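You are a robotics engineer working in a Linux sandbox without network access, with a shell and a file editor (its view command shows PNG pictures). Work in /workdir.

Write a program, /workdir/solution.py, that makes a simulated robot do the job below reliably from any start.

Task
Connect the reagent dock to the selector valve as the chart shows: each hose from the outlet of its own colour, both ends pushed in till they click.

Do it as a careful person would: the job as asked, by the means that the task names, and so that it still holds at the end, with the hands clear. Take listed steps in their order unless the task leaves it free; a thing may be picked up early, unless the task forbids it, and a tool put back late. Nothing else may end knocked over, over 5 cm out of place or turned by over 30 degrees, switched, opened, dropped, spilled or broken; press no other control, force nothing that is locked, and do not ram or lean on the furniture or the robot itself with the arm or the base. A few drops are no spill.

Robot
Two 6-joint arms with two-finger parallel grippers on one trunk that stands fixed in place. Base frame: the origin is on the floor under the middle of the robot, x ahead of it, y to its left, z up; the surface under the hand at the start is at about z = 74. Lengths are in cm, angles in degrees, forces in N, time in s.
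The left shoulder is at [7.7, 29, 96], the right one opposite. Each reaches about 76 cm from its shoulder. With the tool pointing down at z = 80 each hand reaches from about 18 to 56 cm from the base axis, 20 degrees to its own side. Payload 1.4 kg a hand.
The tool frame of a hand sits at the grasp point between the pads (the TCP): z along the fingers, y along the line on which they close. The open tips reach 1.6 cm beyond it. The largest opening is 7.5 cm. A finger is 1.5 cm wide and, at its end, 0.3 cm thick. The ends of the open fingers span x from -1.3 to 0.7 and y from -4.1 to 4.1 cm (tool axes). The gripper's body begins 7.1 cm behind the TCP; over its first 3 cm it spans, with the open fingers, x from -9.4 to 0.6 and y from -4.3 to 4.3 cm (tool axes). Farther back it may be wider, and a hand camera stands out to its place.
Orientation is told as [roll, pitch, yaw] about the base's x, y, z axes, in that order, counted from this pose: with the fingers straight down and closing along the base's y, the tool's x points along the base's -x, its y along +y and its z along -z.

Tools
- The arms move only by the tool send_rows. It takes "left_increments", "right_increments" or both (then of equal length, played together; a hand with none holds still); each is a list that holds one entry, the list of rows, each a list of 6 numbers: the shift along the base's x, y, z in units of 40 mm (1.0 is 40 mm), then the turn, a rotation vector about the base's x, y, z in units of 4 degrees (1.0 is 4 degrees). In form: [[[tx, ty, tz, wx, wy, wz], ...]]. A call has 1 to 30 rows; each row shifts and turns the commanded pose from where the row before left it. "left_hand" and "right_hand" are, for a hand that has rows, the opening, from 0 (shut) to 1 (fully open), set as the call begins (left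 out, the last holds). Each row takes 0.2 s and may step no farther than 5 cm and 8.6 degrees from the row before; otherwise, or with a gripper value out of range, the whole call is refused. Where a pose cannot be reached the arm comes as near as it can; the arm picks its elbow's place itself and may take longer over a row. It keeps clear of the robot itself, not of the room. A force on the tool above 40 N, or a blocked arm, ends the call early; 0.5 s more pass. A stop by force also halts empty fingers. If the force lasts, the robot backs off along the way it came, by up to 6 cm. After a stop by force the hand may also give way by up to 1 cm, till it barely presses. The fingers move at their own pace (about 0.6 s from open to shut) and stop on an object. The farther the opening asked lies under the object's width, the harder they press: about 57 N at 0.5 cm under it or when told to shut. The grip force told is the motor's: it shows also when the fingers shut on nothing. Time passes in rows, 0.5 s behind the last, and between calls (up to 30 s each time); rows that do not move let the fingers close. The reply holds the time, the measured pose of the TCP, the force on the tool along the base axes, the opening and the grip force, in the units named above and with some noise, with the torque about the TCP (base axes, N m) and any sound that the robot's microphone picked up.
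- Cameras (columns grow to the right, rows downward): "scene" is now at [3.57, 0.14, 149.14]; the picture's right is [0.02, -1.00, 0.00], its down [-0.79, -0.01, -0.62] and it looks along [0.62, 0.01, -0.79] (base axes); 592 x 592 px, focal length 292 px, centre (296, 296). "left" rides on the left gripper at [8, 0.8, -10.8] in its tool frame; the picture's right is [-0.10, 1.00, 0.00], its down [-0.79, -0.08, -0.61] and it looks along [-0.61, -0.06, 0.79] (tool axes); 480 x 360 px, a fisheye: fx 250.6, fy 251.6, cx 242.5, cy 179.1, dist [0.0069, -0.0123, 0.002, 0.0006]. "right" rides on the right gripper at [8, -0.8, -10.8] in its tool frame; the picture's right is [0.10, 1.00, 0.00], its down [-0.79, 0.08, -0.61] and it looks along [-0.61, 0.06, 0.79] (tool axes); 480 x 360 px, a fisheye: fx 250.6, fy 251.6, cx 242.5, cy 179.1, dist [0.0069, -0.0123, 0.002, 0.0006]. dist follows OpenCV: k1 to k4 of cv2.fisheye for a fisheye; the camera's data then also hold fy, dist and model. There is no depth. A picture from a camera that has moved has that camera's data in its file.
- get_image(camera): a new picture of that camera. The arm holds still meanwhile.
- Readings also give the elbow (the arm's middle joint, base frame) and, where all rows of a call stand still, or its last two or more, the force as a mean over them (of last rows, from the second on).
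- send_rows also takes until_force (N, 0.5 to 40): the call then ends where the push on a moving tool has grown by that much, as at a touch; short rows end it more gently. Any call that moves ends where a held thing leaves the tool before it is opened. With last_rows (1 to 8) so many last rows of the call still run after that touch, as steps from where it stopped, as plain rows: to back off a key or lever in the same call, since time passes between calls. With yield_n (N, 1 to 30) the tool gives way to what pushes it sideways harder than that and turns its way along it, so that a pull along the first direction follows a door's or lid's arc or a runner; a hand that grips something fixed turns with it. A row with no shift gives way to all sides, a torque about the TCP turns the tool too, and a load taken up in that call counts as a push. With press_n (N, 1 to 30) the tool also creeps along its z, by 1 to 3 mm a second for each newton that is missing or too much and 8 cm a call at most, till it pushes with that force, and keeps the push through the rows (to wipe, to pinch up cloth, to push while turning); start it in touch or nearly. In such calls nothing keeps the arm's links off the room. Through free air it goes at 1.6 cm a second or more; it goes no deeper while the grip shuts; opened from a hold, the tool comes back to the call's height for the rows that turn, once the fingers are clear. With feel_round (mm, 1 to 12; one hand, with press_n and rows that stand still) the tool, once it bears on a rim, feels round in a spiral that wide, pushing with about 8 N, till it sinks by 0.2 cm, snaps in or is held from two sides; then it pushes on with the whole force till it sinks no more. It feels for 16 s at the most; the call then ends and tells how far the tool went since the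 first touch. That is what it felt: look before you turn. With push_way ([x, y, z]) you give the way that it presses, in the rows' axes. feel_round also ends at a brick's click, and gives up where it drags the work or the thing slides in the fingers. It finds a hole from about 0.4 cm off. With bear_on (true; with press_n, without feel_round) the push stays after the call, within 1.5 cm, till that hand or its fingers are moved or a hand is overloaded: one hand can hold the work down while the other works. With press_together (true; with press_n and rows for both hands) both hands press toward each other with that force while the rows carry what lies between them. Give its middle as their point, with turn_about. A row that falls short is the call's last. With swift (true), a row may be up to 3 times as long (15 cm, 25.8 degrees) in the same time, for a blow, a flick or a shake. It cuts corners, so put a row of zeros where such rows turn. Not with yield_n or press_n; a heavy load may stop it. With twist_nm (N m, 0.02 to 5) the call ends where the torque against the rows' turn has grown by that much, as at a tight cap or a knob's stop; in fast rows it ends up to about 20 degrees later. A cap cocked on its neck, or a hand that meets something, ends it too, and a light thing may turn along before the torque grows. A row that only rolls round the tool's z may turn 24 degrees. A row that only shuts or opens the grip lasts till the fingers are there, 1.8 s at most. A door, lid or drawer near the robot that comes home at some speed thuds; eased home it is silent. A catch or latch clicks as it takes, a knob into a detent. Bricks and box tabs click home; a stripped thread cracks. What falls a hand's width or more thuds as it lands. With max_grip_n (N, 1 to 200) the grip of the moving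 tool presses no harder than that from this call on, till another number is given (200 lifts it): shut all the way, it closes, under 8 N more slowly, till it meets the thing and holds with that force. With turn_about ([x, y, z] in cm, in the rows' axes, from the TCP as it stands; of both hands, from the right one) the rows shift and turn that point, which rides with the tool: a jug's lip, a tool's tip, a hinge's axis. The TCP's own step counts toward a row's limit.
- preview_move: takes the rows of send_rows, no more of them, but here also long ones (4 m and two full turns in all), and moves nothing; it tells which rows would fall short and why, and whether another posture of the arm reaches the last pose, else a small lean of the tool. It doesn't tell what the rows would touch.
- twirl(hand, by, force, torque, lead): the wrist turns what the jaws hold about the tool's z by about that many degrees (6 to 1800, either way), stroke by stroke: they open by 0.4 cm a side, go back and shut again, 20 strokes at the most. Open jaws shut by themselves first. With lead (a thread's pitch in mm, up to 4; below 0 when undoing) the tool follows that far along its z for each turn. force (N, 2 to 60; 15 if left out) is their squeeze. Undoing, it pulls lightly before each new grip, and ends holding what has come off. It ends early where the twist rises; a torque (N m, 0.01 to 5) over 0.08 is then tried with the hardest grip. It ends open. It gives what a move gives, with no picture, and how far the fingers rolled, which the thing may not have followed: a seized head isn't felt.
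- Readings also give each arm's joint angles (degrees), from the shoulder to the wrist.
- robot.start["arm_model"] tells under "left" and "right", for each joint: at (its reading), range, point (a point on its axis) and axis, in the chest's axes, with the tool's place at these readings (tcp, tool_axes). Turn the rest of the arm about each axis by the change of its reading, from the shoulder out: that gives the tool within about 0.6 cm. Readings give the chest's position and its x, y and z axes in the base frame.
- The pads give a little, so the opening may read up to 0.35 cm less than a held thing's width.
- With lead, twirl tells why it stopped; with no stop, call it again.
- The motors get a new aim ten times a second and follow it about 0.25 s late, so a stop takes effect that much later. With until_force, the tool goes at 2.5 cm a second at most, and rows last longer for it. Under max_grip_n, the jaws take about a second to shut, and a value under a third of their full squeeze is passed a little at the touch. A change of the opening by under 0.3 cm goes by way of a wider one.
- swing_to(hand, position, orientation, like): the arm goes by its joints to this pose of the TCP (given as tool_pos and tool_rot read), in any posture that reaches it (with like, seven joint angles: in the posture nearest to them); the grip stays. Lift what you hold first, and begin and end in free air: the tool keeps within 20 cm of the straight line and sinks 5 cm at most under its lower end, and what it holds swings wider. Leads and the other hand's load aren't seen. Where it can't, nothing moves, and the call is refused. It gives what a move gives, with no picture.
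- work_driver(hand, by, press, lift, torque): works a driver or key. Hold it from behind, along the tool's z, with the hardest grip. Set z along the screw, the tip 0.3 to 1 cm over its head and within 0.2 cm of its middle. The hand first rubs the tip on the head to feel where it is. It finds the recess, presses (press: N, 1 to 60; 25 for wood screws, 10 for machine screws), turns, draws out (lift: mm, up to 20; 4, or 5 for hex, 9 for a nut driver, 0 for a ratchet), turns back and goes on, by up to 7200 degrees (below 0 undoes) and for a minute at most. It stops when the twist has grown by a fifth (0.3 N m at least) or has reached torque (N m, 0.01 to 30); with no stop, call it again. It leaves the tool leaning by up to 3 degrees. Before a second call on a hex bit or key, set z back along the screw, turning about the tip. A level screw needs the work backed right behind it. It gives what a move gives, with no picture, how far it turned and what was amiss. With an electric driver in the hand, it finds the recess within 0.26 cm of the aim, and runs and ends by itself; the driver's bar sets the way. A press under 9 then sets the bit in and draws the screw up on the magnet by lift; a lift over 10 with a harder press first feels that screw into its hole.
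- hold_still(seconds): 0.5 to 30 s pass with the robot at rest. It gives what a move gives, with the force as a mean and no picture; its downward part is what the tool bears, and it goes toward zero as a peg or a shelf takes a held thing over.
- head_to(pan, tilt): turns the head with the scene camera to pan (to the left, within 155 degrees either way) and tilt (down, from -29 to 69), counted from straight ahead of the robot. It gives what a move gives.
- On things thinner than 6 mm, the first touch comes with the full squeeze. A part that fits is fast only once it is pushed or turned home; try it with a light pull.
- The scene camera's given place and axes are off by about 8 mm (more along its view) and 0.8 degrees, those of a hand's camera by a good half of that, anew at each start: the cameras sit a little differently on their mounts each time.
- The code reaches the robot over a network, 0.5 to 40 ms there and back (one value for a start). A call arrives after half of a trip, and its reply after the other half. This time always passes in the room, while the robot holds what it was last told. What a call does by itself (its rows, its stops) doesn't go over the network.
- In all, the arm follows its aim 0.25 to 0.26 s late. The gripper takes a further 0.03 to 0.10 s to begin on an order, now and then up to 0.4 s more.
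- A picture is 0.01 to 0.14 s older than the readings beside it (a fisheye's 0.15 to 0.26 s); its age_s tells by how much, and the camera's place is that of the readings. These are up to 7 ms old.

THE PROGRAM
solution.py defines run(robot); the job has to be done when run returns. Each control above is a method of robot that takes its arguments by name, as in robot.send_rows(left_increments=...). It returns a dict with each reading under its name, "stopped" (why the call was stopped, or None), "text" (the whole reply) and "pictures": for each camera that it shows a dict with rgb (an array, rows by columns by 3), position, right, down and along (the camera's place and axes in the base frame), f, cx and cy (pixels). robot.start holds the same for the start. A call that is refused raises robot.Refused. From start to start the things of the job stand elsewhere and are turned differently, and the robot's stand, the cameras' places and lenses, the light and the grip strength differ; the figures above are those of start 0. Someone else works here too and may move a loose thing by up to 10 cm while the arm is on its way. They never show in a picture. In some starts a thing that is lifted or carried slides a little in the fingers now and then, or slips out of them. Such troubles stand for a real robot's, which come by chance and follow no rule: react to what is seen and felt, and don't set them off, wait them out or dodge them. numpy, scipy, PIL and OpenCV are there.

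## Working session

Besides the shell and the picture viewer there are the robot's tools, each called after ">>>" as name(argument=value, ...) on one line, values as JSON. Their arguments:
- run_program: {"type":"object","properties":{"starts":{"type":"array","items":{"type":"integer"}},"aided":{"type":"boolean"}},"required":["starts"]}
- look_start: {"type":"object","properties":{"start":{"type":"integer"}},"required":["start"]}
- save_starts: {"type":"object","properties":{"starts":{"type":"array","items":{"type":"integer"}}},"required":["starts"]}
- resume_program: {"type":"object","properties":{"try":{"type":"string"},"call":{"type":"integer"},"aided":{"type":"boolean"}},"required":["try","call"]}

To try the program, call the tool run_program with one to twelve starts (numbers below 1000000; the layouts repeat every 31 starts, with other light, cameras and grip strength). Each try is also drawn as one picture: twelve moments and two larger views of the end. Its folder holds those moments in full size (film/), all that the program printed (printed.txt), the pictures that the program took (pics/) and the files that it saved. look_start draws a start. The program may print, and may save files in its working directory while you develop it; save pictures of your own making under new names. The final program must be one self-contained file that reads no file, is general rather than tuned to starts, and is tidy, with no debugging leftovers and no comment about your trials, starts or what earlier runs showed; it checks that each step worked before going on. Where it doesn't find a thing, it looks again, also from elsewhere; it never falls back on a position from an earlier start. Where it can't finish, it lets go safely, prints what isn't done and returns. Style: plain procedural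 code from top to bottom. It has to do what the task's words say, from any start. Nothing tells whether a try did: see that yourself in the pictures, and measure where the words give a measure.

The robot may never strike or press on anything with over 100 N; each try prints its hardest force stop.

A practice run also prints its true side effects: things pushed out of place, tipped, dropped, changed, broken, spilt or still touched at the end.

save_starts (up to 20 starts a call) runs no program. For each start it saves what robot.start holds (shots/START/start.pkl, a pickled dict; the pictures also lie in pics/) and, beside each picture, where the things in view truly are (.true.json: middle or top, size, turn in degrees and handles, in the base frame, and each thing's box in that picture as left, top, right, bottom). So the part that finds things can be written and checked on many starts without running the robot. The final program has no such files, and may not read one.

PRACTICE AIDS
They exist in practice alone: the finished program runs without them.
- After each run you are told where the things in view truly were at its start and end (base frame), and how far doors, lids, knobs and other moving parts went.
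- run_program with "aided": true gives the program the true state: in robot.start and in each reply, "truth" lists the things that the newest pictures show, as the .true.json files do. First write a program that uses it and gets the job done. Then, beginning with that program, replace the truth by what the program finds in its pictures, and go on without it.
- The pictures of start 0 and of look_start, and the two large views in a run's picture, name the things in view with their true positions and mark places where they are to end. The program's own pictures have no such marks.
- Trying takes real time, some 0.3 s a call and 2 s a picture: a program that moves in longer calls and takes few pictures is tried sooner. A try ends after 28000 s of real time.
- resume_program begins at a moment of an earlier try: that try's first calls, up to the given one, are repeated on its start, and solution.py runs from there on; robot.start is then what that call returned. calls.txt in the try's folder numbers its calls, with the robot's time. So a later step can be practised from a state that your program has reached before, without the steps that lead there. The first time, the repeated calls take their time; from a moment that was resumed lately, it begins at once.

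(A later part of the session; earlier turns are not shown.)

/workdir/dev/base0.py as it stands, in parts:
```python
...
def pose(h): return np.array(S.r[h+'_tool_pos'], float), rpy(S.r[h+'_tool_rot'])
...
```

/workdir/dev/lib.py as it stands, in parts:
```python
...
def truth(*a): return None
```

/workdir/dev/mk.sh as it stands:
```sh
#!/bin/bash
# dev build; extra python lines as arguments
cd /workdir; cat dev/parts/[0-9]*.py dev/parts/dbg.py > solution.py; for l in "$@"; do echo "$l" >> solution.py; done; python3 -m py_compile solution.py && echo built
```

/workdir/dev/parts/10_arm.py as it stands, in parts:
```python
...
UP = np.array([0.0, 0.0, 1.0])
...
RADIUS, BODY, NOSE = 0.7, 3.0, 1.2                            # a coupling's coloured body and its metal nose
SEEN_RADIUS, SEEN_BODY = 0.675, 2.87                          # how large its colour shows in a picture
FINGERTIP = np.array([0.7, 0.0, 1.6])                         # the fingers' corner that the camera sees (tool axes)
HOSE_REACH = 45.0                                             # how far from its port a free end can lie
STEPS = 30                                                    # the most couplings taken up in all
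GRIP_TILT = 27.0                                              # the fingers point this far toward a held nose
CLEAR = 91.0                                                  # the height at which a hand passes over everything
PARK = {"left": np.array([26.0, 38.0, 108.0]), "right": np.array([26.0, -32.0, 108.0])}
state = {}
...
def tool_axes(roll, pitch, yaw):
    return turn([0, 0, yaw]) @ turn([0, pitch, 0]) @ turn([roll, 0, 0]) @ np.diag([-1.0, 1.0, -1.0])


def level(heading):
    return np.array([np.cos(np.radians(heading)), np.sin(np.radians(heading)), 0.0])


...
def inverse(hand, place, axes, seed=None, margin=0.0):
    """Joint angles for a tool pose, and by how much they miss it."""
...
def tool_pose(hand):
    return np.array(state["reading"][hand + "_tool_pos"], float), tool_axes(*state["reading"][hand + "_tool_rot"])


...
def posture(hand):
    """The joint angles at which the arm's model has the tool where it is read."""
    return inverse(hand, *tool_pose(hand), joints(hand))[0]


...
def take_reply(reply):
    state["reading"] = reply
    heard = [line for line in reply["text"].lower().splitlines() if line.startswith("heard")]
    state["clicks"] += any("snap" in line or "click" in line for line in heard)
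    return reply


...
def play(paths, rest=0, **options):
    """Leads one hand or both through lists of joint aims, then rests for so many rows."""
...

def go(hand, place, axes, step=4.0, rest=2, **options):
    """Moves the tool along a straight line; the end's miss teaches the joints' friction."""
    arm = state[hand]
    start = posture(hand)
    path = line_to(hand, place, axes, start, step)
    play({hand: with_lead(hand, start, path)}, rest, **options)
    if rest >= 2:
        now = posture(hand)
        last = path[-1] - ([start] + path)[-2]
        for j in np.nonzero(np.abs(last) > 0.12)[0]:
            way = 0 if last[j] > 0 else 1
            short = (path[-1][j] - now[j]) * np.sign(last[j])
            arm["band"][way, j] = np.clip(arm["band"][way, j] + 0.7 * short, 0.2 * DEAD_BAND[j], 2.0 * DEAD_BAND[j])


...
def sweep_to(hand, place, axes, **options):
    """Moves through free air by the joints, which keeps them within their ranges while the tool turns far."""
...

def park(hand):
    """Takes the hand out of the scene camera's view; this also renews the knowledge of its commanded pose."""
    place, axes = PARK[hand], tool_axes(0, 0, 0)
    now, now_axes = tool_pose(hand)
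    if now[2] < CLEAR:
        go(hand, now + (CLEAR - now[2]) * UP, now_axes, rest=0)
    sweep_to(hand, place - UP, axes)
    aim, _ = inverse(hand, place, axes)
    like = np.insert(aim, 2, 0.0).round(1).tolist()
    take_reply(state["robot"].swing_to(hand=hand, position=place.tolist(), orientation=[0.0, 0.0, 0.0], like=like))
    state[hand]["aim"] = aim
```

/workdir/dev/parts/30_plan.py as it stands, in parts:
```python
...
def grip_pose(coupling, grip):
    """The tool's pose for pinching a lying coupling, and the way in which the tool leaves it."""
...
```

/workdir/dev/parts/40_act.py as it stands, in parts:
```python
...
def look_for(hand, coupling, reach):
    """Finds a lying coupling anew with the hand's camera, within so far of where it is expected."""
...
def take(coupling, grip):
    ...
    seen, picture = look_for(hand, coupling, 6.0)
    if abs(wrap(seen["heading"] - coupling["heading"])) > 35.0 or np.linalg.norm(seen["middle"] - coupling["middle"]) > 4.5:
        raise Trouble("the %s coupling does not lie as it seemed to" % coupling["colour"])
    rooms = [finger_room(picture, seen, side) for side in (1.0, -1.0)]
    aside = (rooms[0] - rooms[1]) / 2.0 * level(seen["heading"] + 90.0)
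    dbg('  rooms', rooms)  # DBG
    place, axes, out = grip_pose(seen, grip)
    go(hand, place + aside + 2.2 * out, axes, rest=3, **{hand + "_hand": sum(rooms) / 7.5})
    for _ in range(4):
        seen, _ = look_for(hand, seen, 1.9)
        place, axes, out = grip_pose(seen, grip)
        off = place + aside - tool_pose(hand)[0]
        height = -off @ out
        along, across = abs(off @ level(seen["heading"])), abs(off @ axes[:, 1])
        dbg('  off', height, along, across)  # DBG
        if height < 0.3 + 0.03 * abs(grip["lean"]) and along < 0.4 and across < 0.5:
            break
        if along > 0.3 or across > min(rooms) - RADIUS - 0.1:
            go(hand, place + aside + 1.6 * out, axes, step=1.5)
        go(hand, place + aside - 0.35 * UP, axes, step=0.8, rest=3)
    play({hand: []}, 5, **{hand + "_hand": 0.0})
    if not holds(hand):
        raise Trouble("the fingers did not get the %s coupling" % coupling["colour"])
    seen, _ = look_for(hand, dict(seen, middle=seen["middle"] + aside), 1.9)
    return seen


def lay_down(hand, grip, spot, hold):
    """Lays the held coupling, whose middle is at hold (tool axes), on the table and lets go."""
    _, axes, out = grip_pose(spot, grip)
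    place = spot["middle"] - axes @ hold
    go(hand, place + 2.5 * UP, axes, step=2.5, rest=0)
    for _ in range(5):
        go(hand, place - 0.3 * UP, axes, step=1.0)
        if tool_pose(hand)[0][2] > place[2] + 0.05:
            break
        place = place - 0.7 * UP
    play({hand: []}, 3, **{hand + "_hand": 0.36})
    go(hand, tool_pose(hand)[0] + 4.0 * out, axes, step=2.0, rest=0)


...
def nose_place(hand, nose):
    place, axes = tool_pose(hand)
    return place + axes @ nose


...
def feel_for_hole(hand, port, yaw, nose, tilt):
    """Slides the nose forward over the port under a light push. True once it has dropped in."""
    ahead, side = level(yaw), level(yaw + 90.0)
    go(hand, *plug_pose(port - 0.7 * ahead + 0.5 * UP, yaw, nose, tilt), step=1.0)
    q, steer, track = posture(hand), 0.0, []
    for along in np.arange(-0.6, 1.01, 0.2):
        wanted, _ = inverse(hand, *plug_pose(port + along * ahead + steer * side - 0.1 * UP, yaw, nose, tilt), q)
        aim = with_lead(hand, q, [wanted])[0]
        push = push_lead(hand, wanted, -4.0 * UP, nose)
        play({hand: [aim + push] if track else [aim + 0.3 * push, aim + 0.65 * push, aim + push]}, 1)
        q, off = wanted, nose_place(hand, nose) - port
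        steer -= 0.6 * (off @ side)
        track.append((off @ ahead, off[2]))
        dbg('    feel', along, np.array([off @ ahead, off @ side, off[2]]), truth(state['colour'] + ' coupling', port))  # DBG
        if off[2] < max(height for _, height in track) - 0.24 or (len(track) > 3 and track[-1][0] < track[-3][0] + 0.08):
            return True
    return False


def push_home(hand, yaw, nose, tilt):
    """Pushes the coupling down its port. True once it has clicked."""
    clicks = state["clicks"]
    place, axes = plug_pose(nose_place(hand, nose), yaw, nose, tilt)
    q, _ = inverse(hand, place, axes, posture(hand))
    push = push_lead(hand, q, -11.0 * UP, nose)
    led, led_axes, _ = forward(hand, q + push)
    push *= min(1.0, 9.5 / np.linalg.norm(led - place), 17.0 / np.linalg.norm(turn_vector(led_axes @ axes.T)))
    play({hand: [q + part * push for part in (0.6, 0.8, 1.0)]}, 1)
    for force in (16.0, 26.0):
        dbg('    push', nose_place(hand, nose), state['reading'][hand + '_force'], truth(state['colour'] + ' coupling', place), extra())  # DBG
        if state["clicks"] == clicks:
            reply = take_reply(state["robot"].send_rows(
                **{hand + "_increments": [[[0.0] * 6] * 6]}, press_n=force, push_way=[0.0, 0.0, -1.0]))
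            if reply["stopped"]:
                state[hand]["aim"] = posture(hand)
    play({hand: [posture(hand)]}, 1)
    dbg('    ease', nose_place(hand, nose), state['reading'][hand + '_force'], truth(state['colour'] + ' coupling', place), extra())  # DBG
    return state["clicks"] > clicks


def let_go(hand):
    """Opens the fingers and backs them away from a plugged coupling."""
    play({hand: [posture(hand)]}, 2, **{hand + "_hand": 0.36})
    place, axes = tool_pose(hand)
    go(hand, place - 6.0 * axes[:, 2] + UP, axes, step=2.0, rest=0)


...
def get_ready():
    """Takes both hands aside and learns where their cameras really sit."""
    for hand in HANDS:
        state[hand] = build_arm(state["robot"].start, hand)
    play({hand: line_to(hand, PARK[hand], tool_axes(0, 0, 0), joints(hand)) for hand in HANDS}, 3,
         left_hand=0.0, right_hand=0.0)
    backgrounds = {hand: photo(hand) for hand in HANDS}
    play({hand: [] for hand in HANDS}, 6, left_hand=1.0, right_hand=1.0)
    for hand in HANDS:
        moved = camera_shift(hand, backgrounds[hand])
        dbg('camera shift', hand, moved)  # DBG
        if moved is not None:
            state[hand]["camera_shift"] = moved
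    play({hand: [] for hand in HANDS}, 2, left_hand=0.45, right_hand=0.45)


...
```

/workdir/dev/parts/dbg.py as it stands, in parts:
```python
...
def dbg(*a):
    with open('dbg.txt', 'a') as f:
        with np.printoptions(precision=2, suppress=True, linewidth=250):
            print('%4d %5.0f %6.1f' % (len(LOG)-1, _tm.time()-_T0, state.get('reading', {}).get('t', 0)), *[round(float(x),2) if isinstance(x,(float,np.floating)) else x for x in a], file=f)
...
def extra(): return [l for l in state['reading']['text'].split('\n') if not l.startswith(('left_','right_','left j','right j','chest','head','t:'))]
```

View /workdir/v/a.png

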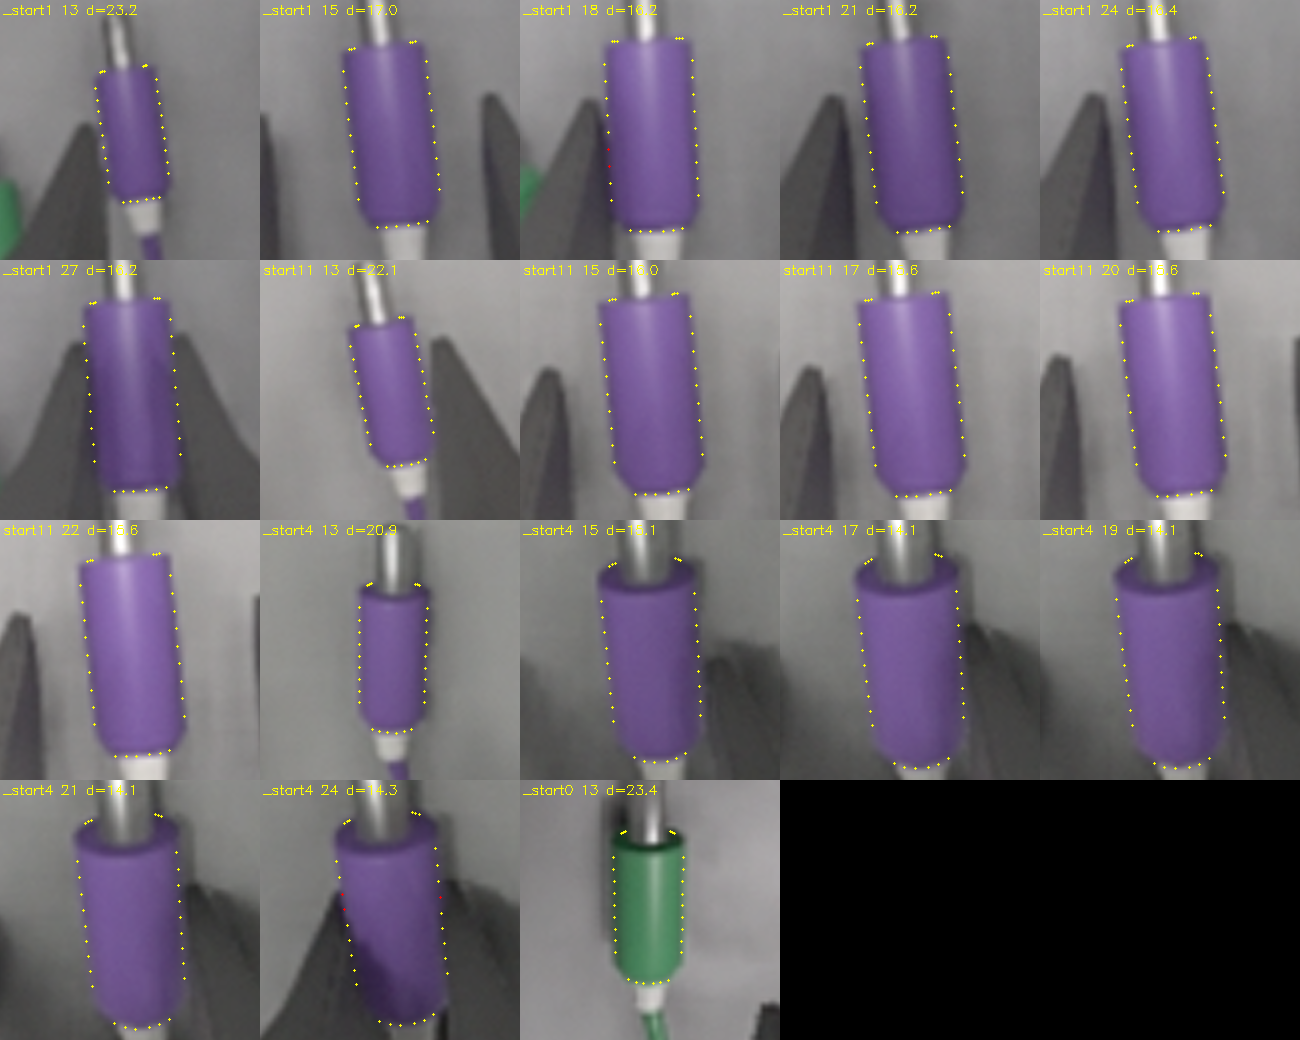

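```bash
cd /workdir && python3 - <<'E'
def sub(f,a,b,new):
    s=open(f).read(); i=s.index(a); j=s.index(b,i); open(f,'w').write(s[:i]+new+s[j:])
def rep(f,a,b):
    s=open(f).read(); assert a in s,a; open(f,'w').write(s.replace(a,b))
A='dev/parts/10_arm.py'; C='dev/parts/40_act.py'
rep(A,'0.675, 2.87 ','0.68, 2.9   ')
rep(A,'def go(hand, place, axes, step=4.0, rest=2, **options):','def go(hand, place, axes, step=4.0, rest=2, free=True, **options):')
rep(A,"the end's miss teaches the joints' friction.","in free air the end's miss teaches the joints' friction.")
rep(A,'    if rest >= 2:\n','    if free and rest >= 2:\n')
rep(A,'STEPS = 30','PARK_PITCH = -15.0\nSTEPS = 30')
s=open(A).read(); i=s.index('def park(hand)')
s=s[:i]+'''def touch_down(hand, place, axes, out):
    """Lowers the tool to a place that should lie just under the table's top, and on till it meets the table."""
    go(hand, place + 0.9 * out, axes, step=1.2, rest=1, free=False)
    borne = state["reading"][hand + "_force"][2]
    for deeper in (0.0, 0.4, 0.8, 1.2):
        go(hand, place - deeper * out, axes, step=0.5, rest=2, free=False)
        held_up = (tool_pose(hand)[0] - place) @ out + deeper
        dbg('    down', deeper, held_up, borne, state['reading'][hand + '_force'])  # DBG
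        if held_up + (state["reading"][hand + "_force"][2] - borne) / 25.0 > 0.33:
            return


def park(hand):
    """Takes the hand out of the scene camera's view; this also renews the knowledge of its commanded pose."""
    place, axes = PARK[hand], tool_axes(0, PARK_PITCH, 0)
    now, now_axes = tool_pose(hand)
    if now[2] < CLEAR:
        go(hand, now + (CLEAR - now[2]) * UP, now_axes, rest=0)
    sweep_to(hand, place - UP, axes, rest=1)
    aim, _ = inverse(hand, place, axes)
    try:
        take_reply(state["robot"].swing_to(hand=hand, position=place.tolist(), orientation=[0.0, PARK_PITCH, 0.0],
                                           like=np.insert(aim, 2, 0.0).round(1).tolist()))
        state[hand]["aim"] = aim
        dbg('  parked', tool_pose(hand)[0] - place, posture(hand) - aim, state[hand]['band'].ravel())  # DBG
    except state["robot"].Refused:
        dbg('  swing refused')  # DBG
        play({hand: [aim]}, 2)
'''
open(A,'w').write(s)
rep(C,'PARK[hand], tool_axes(0, 0, 0), joints','PARK[hand], tool_axes(0, PARK_PITCH, 0), joints')
sub(C,'    for _ in range(4):\n        seen, _ = look_for(hand, seen, 1.9)','    play({hand: []}, 5,','''    seen, _ = look_for(hand, seen, 1.9)
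    for _ in range(3):
        place, axes, out = grip_pose(seen, grip)
        place = place + aside + (0.9 * np.tan(np.radians(abs(grip["lean"]))) - 0.15) * out
        off = place - tool_pose(hand)[0]
        if off @ out > -1.2 or np.linalg.norm(np.cross(off, out)) > min(rooms) - RADIUS:
            go(hand, place + 1.9 * out, axes, step=1.5)
        touch_down(hand, place, axes, out)
        play({hand: []}, 1)
        seen, _ = look_for(hand, seen, 1.9)
        off = grip_pose(seen, grip)[0] + aside - tool_pose(hand)[0]
        dbg('  off', -off @ out, off @ level(seen["heading"]), off @ axes[:, 1])  # DBG
        if (-off @ out < 0.6 + 0.03 * abs(grip["lean"]) and abs(off @ axes[:, 1]) < 0.65
                and abs(off @ level(seen["heading"])) < (0.4 if grip["tilt"] == GRIP_TILT else 0.7)):
            break
''')
sub(C,'    for _ in range(5):\n        go(hand, place - 0.3','    play({hand: []}, 3, **{hand + "_hand": 0.36})','    touch_down(hand, place, axes, UP)\n')
sub(C,'    for force in (16.0, 26.0):','    return state["clicks"] > clicks','''    for force in (21.0, 28.0):
        if state["clicks"] == clicks:
            take_reply(state["robot"].send_rows(**{hand + "_increments": [[[0.0] * 6] * 8]},
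                                                press_n=force, push_way=[0.0, 0.0, -1.0]))
            dbg('    push', nose_place(hand, nose), state['reading'][hand + '_force'], truth(state['colour'] + ' coupling', place), extra())  # DBG
            if state["reading"]["stopped"]:
                break
    while not state["reading"]["stopped"]:
        # A stop at a touch takes the whole push off: the commanded pose comes to lie where the tool is.
        take_reply(state["robot"].send_rows(**{hand + "_increments": [[[0.0, 0.0, -0.1, 0.0, 0.0, 0.0]] * 10]},
                                            until_force=0.5))
    state[hand]["aim"] = posture(hand)
    dbg('    ease', nose_place(hand, nose), state['reading'][hand + '_force'], truth(state['colour'] + ' coupling', place))  # DBG
''')
rep(C,'play({hand: [posture(hand)]}, 2, **{hand + "_hand": 0.36})','play({hand: []}, 3, **{hand + "_hand": 0.36})')
rep(C,'np.arange(-0.6, 1.01, 0.2)','np.arange(-0.7, 1.11, 0.2)')
rep(C,'port - 0.7 * ahead + 0.5 * UP','port - 0.8 * ahead + 0.5 * UP')
E
dev/mk.sh
```

```text
built
```

>>> run_program(starts=[0,1,4,11], aided=true)

```text
start 0: the program ran to its end; ended at 661 s after 517 calls; force stops 0; side effects: none; picture: runs/021_start0/film.png
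truly, at the start (base frame, cm): blue hose middle [32.1, -3.8, 74.4]; blue coupling middle [29.7, 22.5, 74.7], turned -12.0 degrees; blue coupling middle [34.5, -30.3, 74.6], turned -11.0 degrees; green hose middle [45.4, -6.1, 74.3]; green coupling middle [42.5, 20.5, 74.7], turned 2.0 degrees; green coupling middle [48.5, -32.6, 74.6], turned -5.0 degrees; red hose middle [32.3, 6.8, 74.3]; red coupling middle [32.2, 33.8, 74.7], turned 10.0 degrees; red coupling middle [29.7, -20.0, 74.6], turned 1.0 degrees; purple hose middle [45.0, 3.2, 74.3]; purple coupling middle [45.2, 30.5, 74.7], turned 0.0 degrees; purple coupling middle [44.0, -23.9, 74.6], turned -2.0 degrees; orange hose middle [40.0, 11.6, 74.3]; orange coupling middle [39.5, 38.9, 74.7], turned 2.0 degrees; orange coupling middle [41.0, -15.6, 74.6], turned 2.0 degrees; reagent dock middle [59.0, 19.1, 77.3], turned -88.0 degrees
truly, at the end (base frame, cm): blue hose middle [52.8, 12.9, 81.4]; blue coupling middle [54.5, 29.4, 81.4], turned 159.0 degrees; blue coupling middle [54.2, -5.6, 81.4], turned -164.0 degrees; green hose middle [55.1, 4.2, 83.3]; green coupling middle [54.7, 24.2, 81.4], turned -157.0 degrees; green coupling middle [53.3, -14.0, 81.4], turned 106.0 degrees; red hose middle [52.3, 13.2, 81.0]; red coupling middle [54.8, 19.0, 81.4], turned -155.0 degrees; red coupling middle [54.5, -1.4, 81.4], turned -163.0 degrees; purple hose middle [52.7, -0.3, 81.4]; purple coupling middle [54.9, 13.8, 81.4], turned 159.0 degrees; purple coupling middle [52.9, -18.2, 81.4], turned -165.0 degrees; orange hose middle [52.6, -0.2, 81.5]; orange coupling middle [55.1, 8.6, 81.4], turned 161.0 degrees; orange coupling middle [53.7, -9.8, 81.4], turned -161.0 degrees; head block middle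 [35.0, 57.6, 74.7], turned -90.0 degrees

start 1: the program ran to its end; ended at 581 s after 429 calls; force stops 1, the hardest at 40 N; side effects: none; picture: runs/021_start1/film.png
truly, at the start (base frame, cm): blue hose middle [36.8, 7.0, 74.3]; blue coupling middle [37.0, 34.3, 74.7], turned 1.0 degrees; blue coupling middle [37.0, -20.3, 74.6], turned 0.0 degrees; green hose middle [43.5, 3.0, 74.3]; green coupling middle [43.8, 30.3, 74.7], turned 1.0 degrees; green coupling middle [43.8, -24.3, 74.6], turned 0.0 degrees; red hose middle [29.3, 5.0, 74.3]; red coupling middle [27.7, 32.3, 74.7], turned 5.0 degrees; red coupling middle [31.3, -22.1, 74.6], turned 4.0 degrees; purple hose middle [46.9, 5.0, 74.3]; purple coupling middle [47.2, 32.3, 74.7], turned 1.0 degrees; purple coupling middle [47.2, -22.3, 74.6], turned 0.0 degrees; orange hose middle [37.6, -4.3, 74.4]; orange coupling middle [31.1, 21.6, 74.6], turned -178.0 degrees; orange coupling middle [42.8, -30.3, 74.7], turned 180.0 degrees; reagent dock middle [58.6, 21.4, 77.3], turned -87.0 degrees
truly, at the end (base frame, cm): blue hose middle [52.5, 13.6, 80.4]; blue coupling middle [53.8, 31.6, 81.4], turned -155.0 degrees; blue coupling middle [53.7, -5.8, 81.4], turned -153.0 degrees; green hose middle [58.4, 7.3, 87.4]; green coupling middle [54.1, 26.4, 81.4], turned -153.0 degrees; green coupling middle [54.3, -14.2, 81.4], turned -154.0 degrees; red hose middle [53.8, 15.0, 82.9]; red coupling middle [54.3, 21.2, 81.4], turned -153.0 degrees; red coupling middle [53.4, -1.6, 81.4], turned -156.0 degrees; purple hose middle [53.4, -1.2, 80.9]; purple coupling middle [54.6, 16.0, 81.4], turned 162.0 degrees; purple coupling middle [54.6, -18.4, 81.4], turned -154.0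 degrees; orange hose middle [52.9, 1.3, 81.7]; orange coupling middle [54.9, 10.8, 81.4], turned -117.0 degrees; orange coupling middle [54.0, -10.0, 81.4], turned 162.0 degrees; head block middle [35.0, 57.6, 74.7], turned -90.0 degrees
Trying again: the arm was stopped: stopped in row 1 (right hand): the force on the tool passed its limit at 40 N (the readings are from after the stop); the commanded pose is now the measured one
Trying again: the green coupling is not where it was

start 4: the program ran to its end; ended at 725 s after 547 calls; force stops 0; side effects: none; picture: runs/021_start4/film.png
truly, at the start (base frame, cm): blue hose middle [30.0, 22.2, 74.3]; blue coupling middle [29.3, 49.5, 74.7], turned 3.0 degrees; blue coupling middle [31.1, -5.0, 74.6], turned 2.0 degrees; green hose middle [40.3, 8.4, 74.5]; green coupling middle [33.3, 33.1, 74.8], turned -148.0 degrees; green coupling middle [42.0, -18.7, 74.7], turned -175.0 degrees; red hose middle [25.8, 10.2, 74.3]; red coupling middle [24.4, 37.4, 74.7], turned 5.0 degrees; red coupling middle [27.7, -17.0, 74.6], turned 4.0 degrees; purple hose middle [40.0, 18.9, 74.3]; purple coupling middle [38.2, 45.9, 74.6], turned -172.0 degrees; purple coupling middle [39.4, -8.1, 74.7], turned -175.0 degrees; orange hose middle [33.7, 14.4, 74.3]; orange coupling middle [34.5, 41.7, 74.7], turned 0.0 degrees; orange coupling middle [33.5, -12.8, 74.6], turned -1.0 degrees; reagent dock middle [52.7, 29.8, 77.3], turned -86.0 degrees
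truly, at the end (base frame, cm): blue hose middle [50.2, 25.9, 84.3]; blue coupling middle [47.7, 39.8, 81.4], turned -153.0 degrees; blue coupling middle [49.2, 6.0, 81.5], turned -163.0 degrees; green hose middle [48.1, 11.6, 83.1]; green coupling middle [48.1, 34.6, 81.4], turned 27.0 degrees; green coupling middle [47.1, -11.4, 77.1], turned 19.0 degrees; red hose middle [46.4, 23.0, 81.4]; red coupling middle [48.4, 29.5, 81.4], turned 163.0 degrees; red coupling middle [49.5, 10.1, 81.4], turned -164.0 degrees; purple hose middle [47.2, 11.2, 81.8]; purple coupling middle [48.8, 24.3, 81.4], turned -155.0 degrees; purple coupling middle [48.1, -6.6, 81.4], turned 154.0 degrees; orange hose middle [46.3, 10.5, 81.3]; orange coupling middle [49.2, 19.1, 81.4], turned -153.0 degrees; orange coupling middle [48.8, 1.7, 81.4], turned -163.0 degrees; reagent dock middle [52.7, 29.8, 77.3], turned -86.0 degrees
Trying again: the purple coupling is not where it was
Trying again: the purple coupling is not where it was
Trying again: the green coupling does not lie as it seemed to
Not done: the green hose is not in the valve.

start 11: the program ran to its end; ended at 750 s after 615 calls; force stops 0; side effects: none; picture: runs/021_start11/film.png
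truly, at the start (base frame, cm): blue hose middle [31.7, 12.0, 74.3]; blue coupling middle [32.0, 39.3, 74.7], turned 1.0 degrees; blue coupling middle [32.0, -15.3, 74.6], turned 0.0 degrees; green hose middle [38.5, 8.0, 74.3]; green coupling middle [38.8, 35.3, 74.7], turned 1.0 degrees; green coupling middle [38.8, -19.3, 74.6], turned 0.0 degrees; red hose middle [29.2, -0.8, 74.3]; red coupling middle [25.2, 26.2, 74.7], turned 10.0 degrees; red coupling middle [33.7, -27.7, 74.6], turned 9.0 degrees; purple hose middle [42.2, 14.8, 74.3]; purple coupling middle [42.7, 42.0, 74.7], turned 0.0 degrees; purple coupling middle [42.3, -12.5, 74.6], turned 0.0 degrees; orange hose middle [35.5, 16.1, 74.3]; orange coupling middle [35.8, 43.3, 74.7], turned 1.0 degrees; orange coupling middle [35.6, -11.2, 74.6], turned 0.0 degrees; reagent dock middle [53.3, 25.4, 77.3], turned -88.0 degrees
truly, at the end (base frame, cm): blue hose middle [50.3, 18.8, 84.9]; blue coupling middle [48.8, 35.7, 81.4], turned -155.0 degrees; blue coupling middle [51.1, -0.8, 81.4], turned -171.0 degrees; green hose middle [54.5, 12.0, 86.9]; green coupling middle [48.9, 30.5, 81.4], turned -155.0 degrees; green coupling middle [49.5, -9.0, 81.4], turned -170.0 degrees; red hose middle [47.8, 16.5, 81.7]; red coupling middle [49.1, 25.3, 81.3], turned -155.0 degrees; red coupling middle [51.9, 3.4, 81.4], turned -171.0 degrees; purple hose middle [55.7, 3.9, 86.4]; purple coupling middle [49.3, 20.1, 81.4], turned 160.0 degrees; purple coupling middle [48.6, -13.1, 81.4], turned -168.0 degrees; orange hose middle [52.5, 6.2, 81.3]; orange coupling middle [49.4, 14.9, 81.4], turned 159.0 degrees; orange coupling middle [50.3, -4.9, 81.4], turned -72.0 degrees; head block middle [30.0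, 62.6, 74.7], turned -90.0 degrees
```

```bash
cd /workdir; cat > dev/sm.sh <<'E'
#!/bin/bash
# short log
for d in "$@"; do echo == $d; grep -E "STEP|TROUBLE|held|END|shift|refused" runs/$d/dbg.txt | sed -E "s/'hand': //; s/'tilt': //; s/'flip': //; s/'lean': //; s/, 'cost'[^}]*//; s/array//g; s/np.float64//g; s/([0-9]\.[0-9][0-9])[0-9]+/\1/g; s/ +/ /g; s/ahead/a/; s/below/b/; s/nose.*gap/g/; s/held \[[^]]*\]/held/" | cut -c1-190; done
E
chmod +x dev/sm.sh; dev/sm.sh 021_start4 021_start1
```

```text
== 021_start4
 5 14 5.9 camera shift left [-0.1 0.2 0.3]
 6 16 5.9 camera shift right [-0.2 -0.49 1.27]
 10 26 8.7 STEP purple dock [39.6 46.25 74.7 ] 97.5 {'left', 27.0, False, 0.0} None true ([38.2, 45.9, 74.6], -172.0, 90)
 21 52 24.7 held a 0.52 b 1.49 g 1.18
 45 147 57.7 STEP purple valve [40.85 -5. 74.7 ] -105.0 None ({'right', 0.0, False, 0.0}, ([32.1, -9.8, 74.7]), -123.22) true ([39.7, -5.8, 74.7], -5.0, 90)
 77 255 96.6 STEP purple valve [ 31.35 -11. 74.7 ] -135.0 {'left', 27.0, False, 0.0} None true ([30.4, -11.8, 74.7], 166.0, 87)
 82 265 107.2 TROUBLE the purple coupling is not where it was
 87 277 116.2 STEP purple valve [ 33.1 -12.25 74.7 ] -105.0 {'right', 27.0, False, 0.0} None true ([32.0, -13.0, 74.7], -54.0, 88)
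 97 317 133.8 TROUBLE the purple coupling is not where it was
 102 334 142.6 STEP purple valve [ 32.1 -12.5 74.7] -105.0 {'right', 27.0, False, 0.0} None true ([31.2, -13.2, 74.7], 178.0, 86)
 123 397 167.8 held a 0.28 b 2.91 g 1.19
 149 518 202.5 STEP green dock [33.85 27.75 74.7 ] -75.0 {'left', 27.0, False, 0.0} None true ([32.7, 27.4, 74.6], -154.0, 90)
 152 525 210.5 TROUBLE the green coupling does not lie as it seemed to
 157 533 218.4 STEP orange dock [35.35 40.5 74.7 ] 82.5 {'left', 27.0, False, 0.0} None true ([33.9, 40.1, 74.6], -180.0, 90)
 168 548 232.6 held a 0.62 b 1.25 g 1.18
 191 658 265.5 STEP orange valve [33.85 -9.75 74.7 ] -97.5 {'right', 27.0, False, 0.0} None true ([32.8, -10.6, 74.6], -5.0, 90)
 210 706 288.1 held a 0.73 b 2.23 g 1.21
 235 847 322.2 STEP blue valve [31.35 -4.25 74.7 ] -97.5 {'right', 27.0, False, 0.0} None true ([30.4, -5.1, 74.6], -3.0, 90)
 254 873 345.2 held a 0.32 b 2.23 g 1.19
 321 1136 429.3 STEP blue dock [30.85 47.5 74.7 ] 120.0 {'left', 27.0, False, 0.0} None true ([29.5, 47.1, 74.6], -152.0, 90)
 337 1164 447.7 held a 0.7 b 1.44 g 1.22
 361 1263 482.7 STEP red valve [ 28.6 -16.25 74.7 ] -82.5 {'right', 27.0, False, 0.0} None true ([27.7, -17.0, 74.6], 4.0, 90)
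 380 1295 505.5 held a 0.62 b 2.51 g 1.16
 465 1730 618.8 STEP red dock [23.6 36.25 74.7 ] 120.0 {'left', 27.0, False, 0.0} None true ([22.3, 35.8, 74.6], 30.0, 90)
 476 1751 632.2 held a 0.48 b 1.52 g 1.21
 500 1876 665.2 STEP green dock [32.6 28. 74.7] 120.0 {'left', 27.0, False, 0.0} None true ([31.2, 27.7, 74.6], 35.0, 90)
 521 1928 688.4 held a 0.4 b 1.54 g 1.19
 546 2137 723.8 STEP green valve [ 49.35 -11.25 74.7 ] -150.0 None None true ([47.1, -11.4, 77.1], 19.0, 41)
 547 2139 723.8 END {'blue': [], 'green': ['valve'], 'red': [], 'purple': [], 'orange': []} {'blue': 0, 'green': 1, 'red': 0, 'purple': 2, 'orange': 0}
== 021_start1
 5 14 5.5 camera shift left [ 0.3 -0.46 -0.48]
 6 16 5.5 camera shift right [-0.61 0.1 0.67]
 10 26 8.4 STEP purple dock [49. 32. 74.7] 82.5 {'left', 27.0, False, 0.0} None true ([47.2, 32.3, 74.7], 1.0, 90)
 21 53 26.2 held a 0.95 b 1.35 g 1.18
 45 135 58.6 STEP purple valve [ 49. -20.25 74.7 ] -82.5 {'right', 27.0, False, 0.0} None true ([47.1, -20.1, 74.6], 1.0, 90)
 63 181 87.2 TROUBLE the arm was stopped: stopped in row 1 (right hand): the force on the tool passed its limit at 40 N (the readings are from after the stop); the commanded pose is now the 
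 68 195 94.3 STEP purple valve [ 49. -20.25 74.7 ] -82.5 {'right', 27.0, False, 0.0} None true ([47.1, -20.1, 74.6], 1.0, 90)
 79 217 111.0 held a 0.79 b 1.21 g 1.18
 123 315 165.6 STEP green valve [ 46. -24.5 74.7] -82.5 {'right', 27.0, False, 0.0} None true ([43.8, -24.3, 74.6], 0.0, 90)
 134 335 182.1 held a 0.8 b 1.37 g 1.21
 158 405 214.7 STEP green dock [45. 28.25 74.7 ] 97.5 {'left', 27.0, False, 0.0} None true ([43.3, 28.6, 74.6], -172.0, 90)
 161 412 222.7 TROUBLE the green coupling is not where it was
 166 421 230.8 STEP green dock [45. 28.25 74.7 ] 97.5 {'left', 27.0, False, 0.0} None true ([43.3, 28.6, 74.6], -172.0, 90)
 187 456 256.1 held a 0.77 b 1.49 g 1.18
 211 532 288.8 STEP blue valve [ 39. -20.25 74.7 ] -90.0 {'right', 27.0, False, 0.0} None true ([37.0, -20.3, 74.6], 0.0, 90)
 222 548 303.3 held a 0.51 b 1.13 g 1.21
 244 629 333.9 STEP blue dock [38.25 31.75 74.7 ] 82.5 {'left', 27.0, False, 0.0} None true ([36.7, 32.2, 74.6], 175.0, 90)
 255 658 349.4 held a 0.61 b 1.43 g 1.2
 276 774 380.4 STEP orange dock [39.25 21.5 74.7 ] 150.0 {'left', 27.0, False, -8.0} None true ([37.3, 21.9, 74.6], -116.0, 90)
 287 820 394.7 held a 0.85 b 1.42 g 1.23
 313 907 429.5 STEP orange valve [ 44.75 -24. 74.7 ] -105.0 {'right', 27.0, False, 0.0} None true ([42.8, -24.0, 74.6], 169.0, 90)
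 324 924 443.1 held a 0.78 b 1.3 g 1.17
 347 1014 475.2 STEP red valve [ 33.25 -22.25 74.7 ] -82.5 {'right', 27.0, False, 0.0} None true ([31.3, -22.1, 74.6], 4.0, 90)
 358 1029 489.3 held a 0.6 b 1.17 g 1.21
 383 1141 524.4 STEP red dock [29. 30.25 74.7 ] 120.0 {'left', 27.0, False, 0.0} None true ([27.3, 30.8, 74.6], -152.0, 90)
 404 1175 546.3 held a 0.39 b 1.49 g 1.17
 429 1290 580.5 END {'blue': [], 'green': [], 'red': [], 'purple': [], 'orange': []} {'blue': 0, 'green': 1, 'red': 0, 'purple': 1, 'orange': 0}
```

View /workdir/runs/021_start4/film.png

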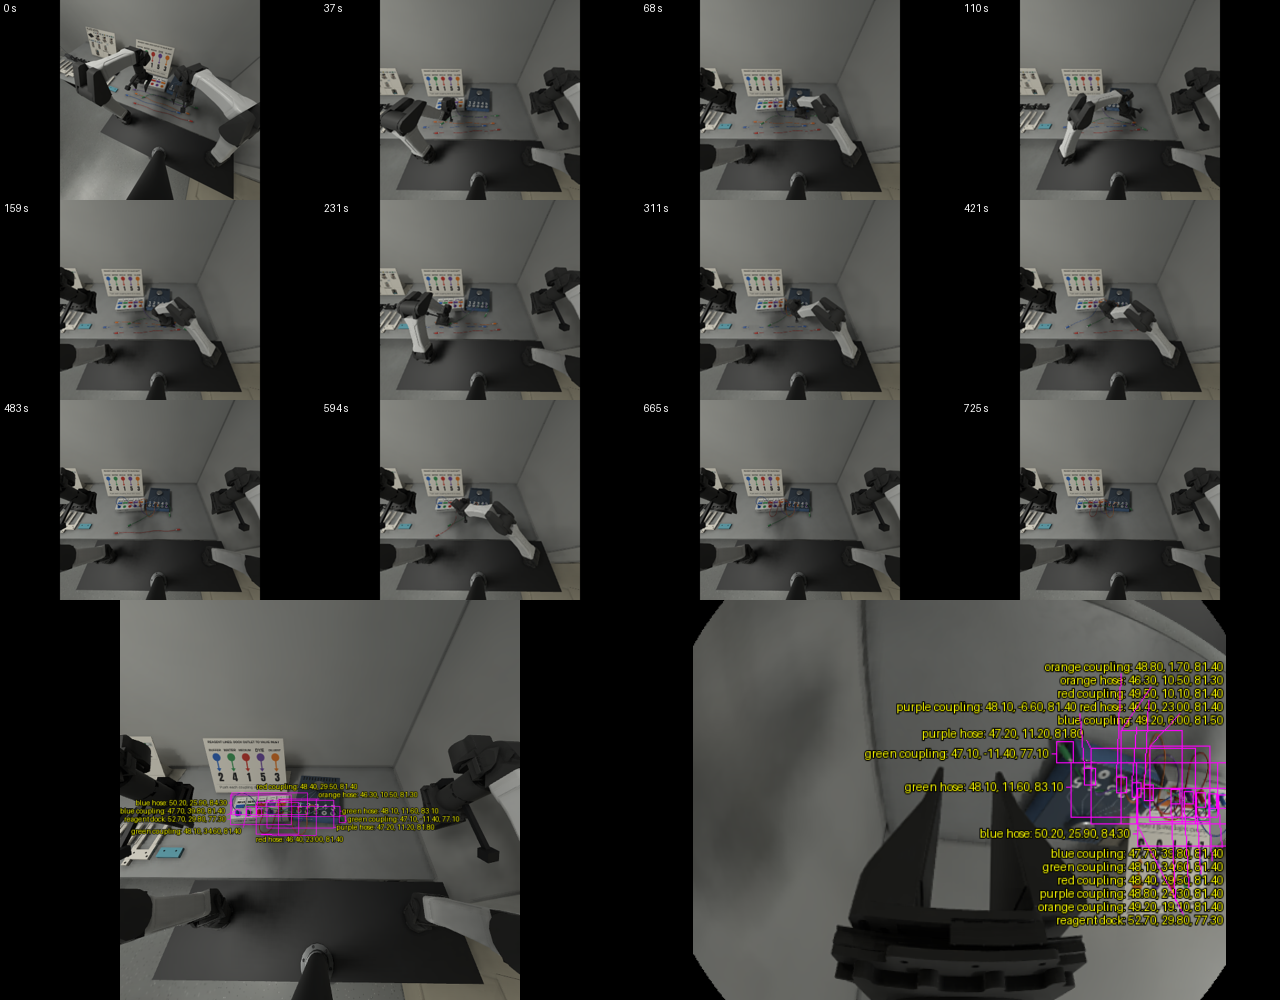

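```bash
cd /workdir && cl() { sed -E "s/array//g; s/np.float64//g; s/([0-9]\.[0-9][0-9])[0-9]+/\1/g; s/ +/ /g" | cut -c1-200; }; awk '$1>=361 && $1<=462' runs/021_start4/dbg.txt | cl | awk '{$2="";$3=""; print}' | grep -v "^[0-9]* *feel -0.[75]" | head -90
```

```text
361   STEP red valve [ 28.6 -16.25 74.7 ] -82.5 {'hand': 'right', 'tilt': 27.0, 'flip': False, 'lean': 0.0, 'cost': (0.0)} None true ([27.7, -17.0, 74.6], 4.0, 90)
364   look (([ 27.44, -16.56, 73.3 ]), -89) score 0.92 0.88 agree 1.0 true ([27.7, -17.0, 74.6], 4.0, 90)
364   rooms [1.6, 1.6]
366   look (([ 27.27, -16.79, 73.12]), -89) score 0.96 0.97 agree 0.97 true ([27.7, -17.0, 74.6], 4.0, 90)
368   down 0.0 1.58 7.6 [-1.6, 2.9, 12.8]
370   look (([ 27.29, -16.75, 73.11]), -89) score 0.92 0.97 agree 0.83 true ([27.7, -17.0, 74.6], 4.0, 90)
370   off 1.44 0.14 0.17
372   down 0.0 1.6 7.9 [-3.4, 2.1, 13.7]
374   look (([ 27.25, -16.77, 73.07]), -89) score 0.93 0.93 agree 0.8 true ([27.7, -17.0, 74.6], 4.0, 90)
374   off 1.47 0.14 0.2
376   down 0.0 1.6 8.2 [-3.7, 1.6, 12.3]
378   look (([ 27.26, -16.79, 73.05]), -89) score 0.92 0.85 agree 0.83 true ([27.7, -17.0, 74.6], 4.0, 90)
378   off 1.48 0.16 0.18
380   look (([ 27.73, -16.7 , 72.9 ]), -87) score 0.95 0.75 agree 0.9 true ([28.3, -16.9, 74.7], 5.0, 91)
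380   held [-0.61 -0.09 2.52] ahead 0.62 below 2.51 nose [ 1.78 -0.13 3.77] gap 1.16
385   wide (([50.86, 10.73, 79.99]), ([ 3.69, -0.44, 0.03])) ((0.77), ([1. , 0.72, 0.81, 0.72, 0.81]))
388   near (([50.79, 10.82, 80.5 ]), ([ 3.98, -0.34, 0.21])) ((0.76), ([1. , 0.72, 0.81, 0.64, 0.81])) nose [48.3 11.02 83.48] true ([47.1, 10.5, 85.4], -161.0, 1)
391   near (([50.89, 10.54, 80.26]), ([ 3.83, -0.03, -0.11])) ((0.69), ([0.97, 0.72, 0.78, 0.44, 0.67])) nose [50.41 11.49 82.94] true ([49.0, 11.1, 85.1], -161.0, 2)
395   feel -0.3 [-0.85 0.12 0.01] ([48.7, 10.4, 82.6], -161.0, 1)
396   feel -0.1 [-0.83 0.1 -0.01] ([48.7, 10.4, 82.6], -160.0, 1)
398   push [49.96 10.83 79.85] [-7.6, -7.0, 19.2] ([48.7, 10.5, 82.6], -162.0, 3) []
399   push [50.21 10.83 79.77] [-12.3, -6.3, 24.8] ([48.7, 10.6, 82.6], -164.0, 7) []
400   ease [50.38 10.73 80.59] [-0.4, 0.0, 1.5] ([48.8, 10.7, 82.7], -164.0, 7)
404   wide (([50.88, 10.63, 79.96]), ([ 3.64, -0.42, -0.06])) ((0.78), ([1. , 0.72, 0.81, 0.75, 0.81]))
407   near (([50.87, 10.58, 80.48]), ([ 3.87, -0.06, 0.03])) ((0.71), ([1. , 0.64, 0.72, 0.64, 0.81])) nose [48.25 10.95 82.72] true ([46.9, 10.6, 84.7], -161.0, 1)
410   near (([50.88, 10.52, 80.24]), ([ 3.6 , -0.24, -0.27])) ((0.74), ([1. , 0.72, 0.78, 0.58, 0.72])) nose [50.21 10.83 82.54] true ([48.8, 10.5, 84.7], -162.0, 1)
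414   feel -0.3 [-0.58 0.07 0. ] ([49.0, 10.6, 82.7], -162.0, 1)
415   feel -0.1 [-0.53 0.08 0.01] ([49.1, 10.6, 82.7], -162.0, 2)
416   feel 0.1 [-0.49 0.07 0. ] ([49.1, 10.6, 82.7], -161.0, 2)
417   feel 0.3 [-0.47 0.07 -0.01] ([49.1, 10.6, 82.7], -161.0, 2)
419   push [50.32 11.04 79.83] [-8.2, -5.3, 20.4] ([49.1, 10.7, 82.6], -162.0, 3) []
420   push [50.5 11.03 79.75] [-12.9, -7.4, 24.4] ([49.1, 10.8, 82.6], -164.0, 6) []
421   ease [50.72 10.92 80.55] [-0.6, -0.8, 1.5] ([49.2, 10.8, 82.7], -164.0, 6)
425   wide (([50.85, 10.72, 79.97]), ([ 3.57, -0.41, -0.02])) ((0.79), ([1. , 0.75, 0.81, 0.72, 0.83]))
428   near (([50.82, 10.69, 80.3 ]), ([ 3.69, -0.37, -0.06])) ((0.78), ([1. , 0.75, 0.81, 0.64, 0.81])) nose [48.23 11.15 83.35] true ([47.0, 10.7, 85.5], -162.0, 0)
431   near (([50.7 , 10.67, 80.4 ]), ([ 3.78, -0.12, 0.16])) ((0.65), ([0.89, 0.53, 0.72, 0.58, 0.67])) nose [50.09 10.99 82.07] true ([48.8, 10.5, 84.1], -162.0, 0)
435   feel -0.3 [-0.72 0.15 -0.14] ([48.7, 10.2, 82.6], -162.0, 0)
436   feel -0.1 [-0.69 0.15 -0.15] ([48.7, 10.2, 82.6], -162.0, 1)
438   push [49.9 10.63 79.81] [-8.4, -9.3, 19.6] ([48.7, 10.3, 82.6], -163.0, 2) []
439   push [50.1 10.66 79.72] [-12.2, -8.3, 25.8] ([48.7, 10.4, 82.6], -164.0, 5) []
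440   ease [50.33 10.57 80.56] [0.1, 1.0, 1.4] ([48.8, 10.5, 82.7], -164.0, 6)
444   wide (([50.88, 10.72, 79.95]), ([ 3.6 , -0.28, -0.11])) ((0.77), ([1. , 0.67, 0.81, 0.75, 0.81]))
446   near (([50.97, 10.55, 80.24]), ([ 3.7 , -0.23, -0.21])) ((0.76), ([1. , 0.69, 0.75, 0.67, 0.78])) nose [48.3 11.12 83.2 ] true ([47.0, 10.8, 85.4], -162.0, 0)
449   near None [0, 0] nose [50.09 10.65 81.44] true ([48.9, 10.1, 83.5], -162.0, 0)
453   feel -0.3 [-0.62 0.03 -0.03] ([49.1, 10.3, 82.6], -162.0, 1)
454   feel -0.1 [-0.58 0.02 -0.02] ([49.1, 10.3, 82.6], -162.0, 1)
455   feel 0.1 [-0.56 0.01 -0.03] ([49.1, 10.3, 82.6], -162.0, 1)
457   push [50.29 10.69 79.82] [-7.1, -7.4, 19.4] ([49.1, 10.3, 82.6], -162.0, 2) []
458   push [50.59 10.71 79.7 ] [-12.4, -8.1, 25.2] ([49.2, 10.5, 82.6], -164.0, 5) []
459   ease [50.79 10.51 79.35] [0.2, 0.7, -0.5] ([49.4, 10.2, 81.4], -164.0, 5)
```

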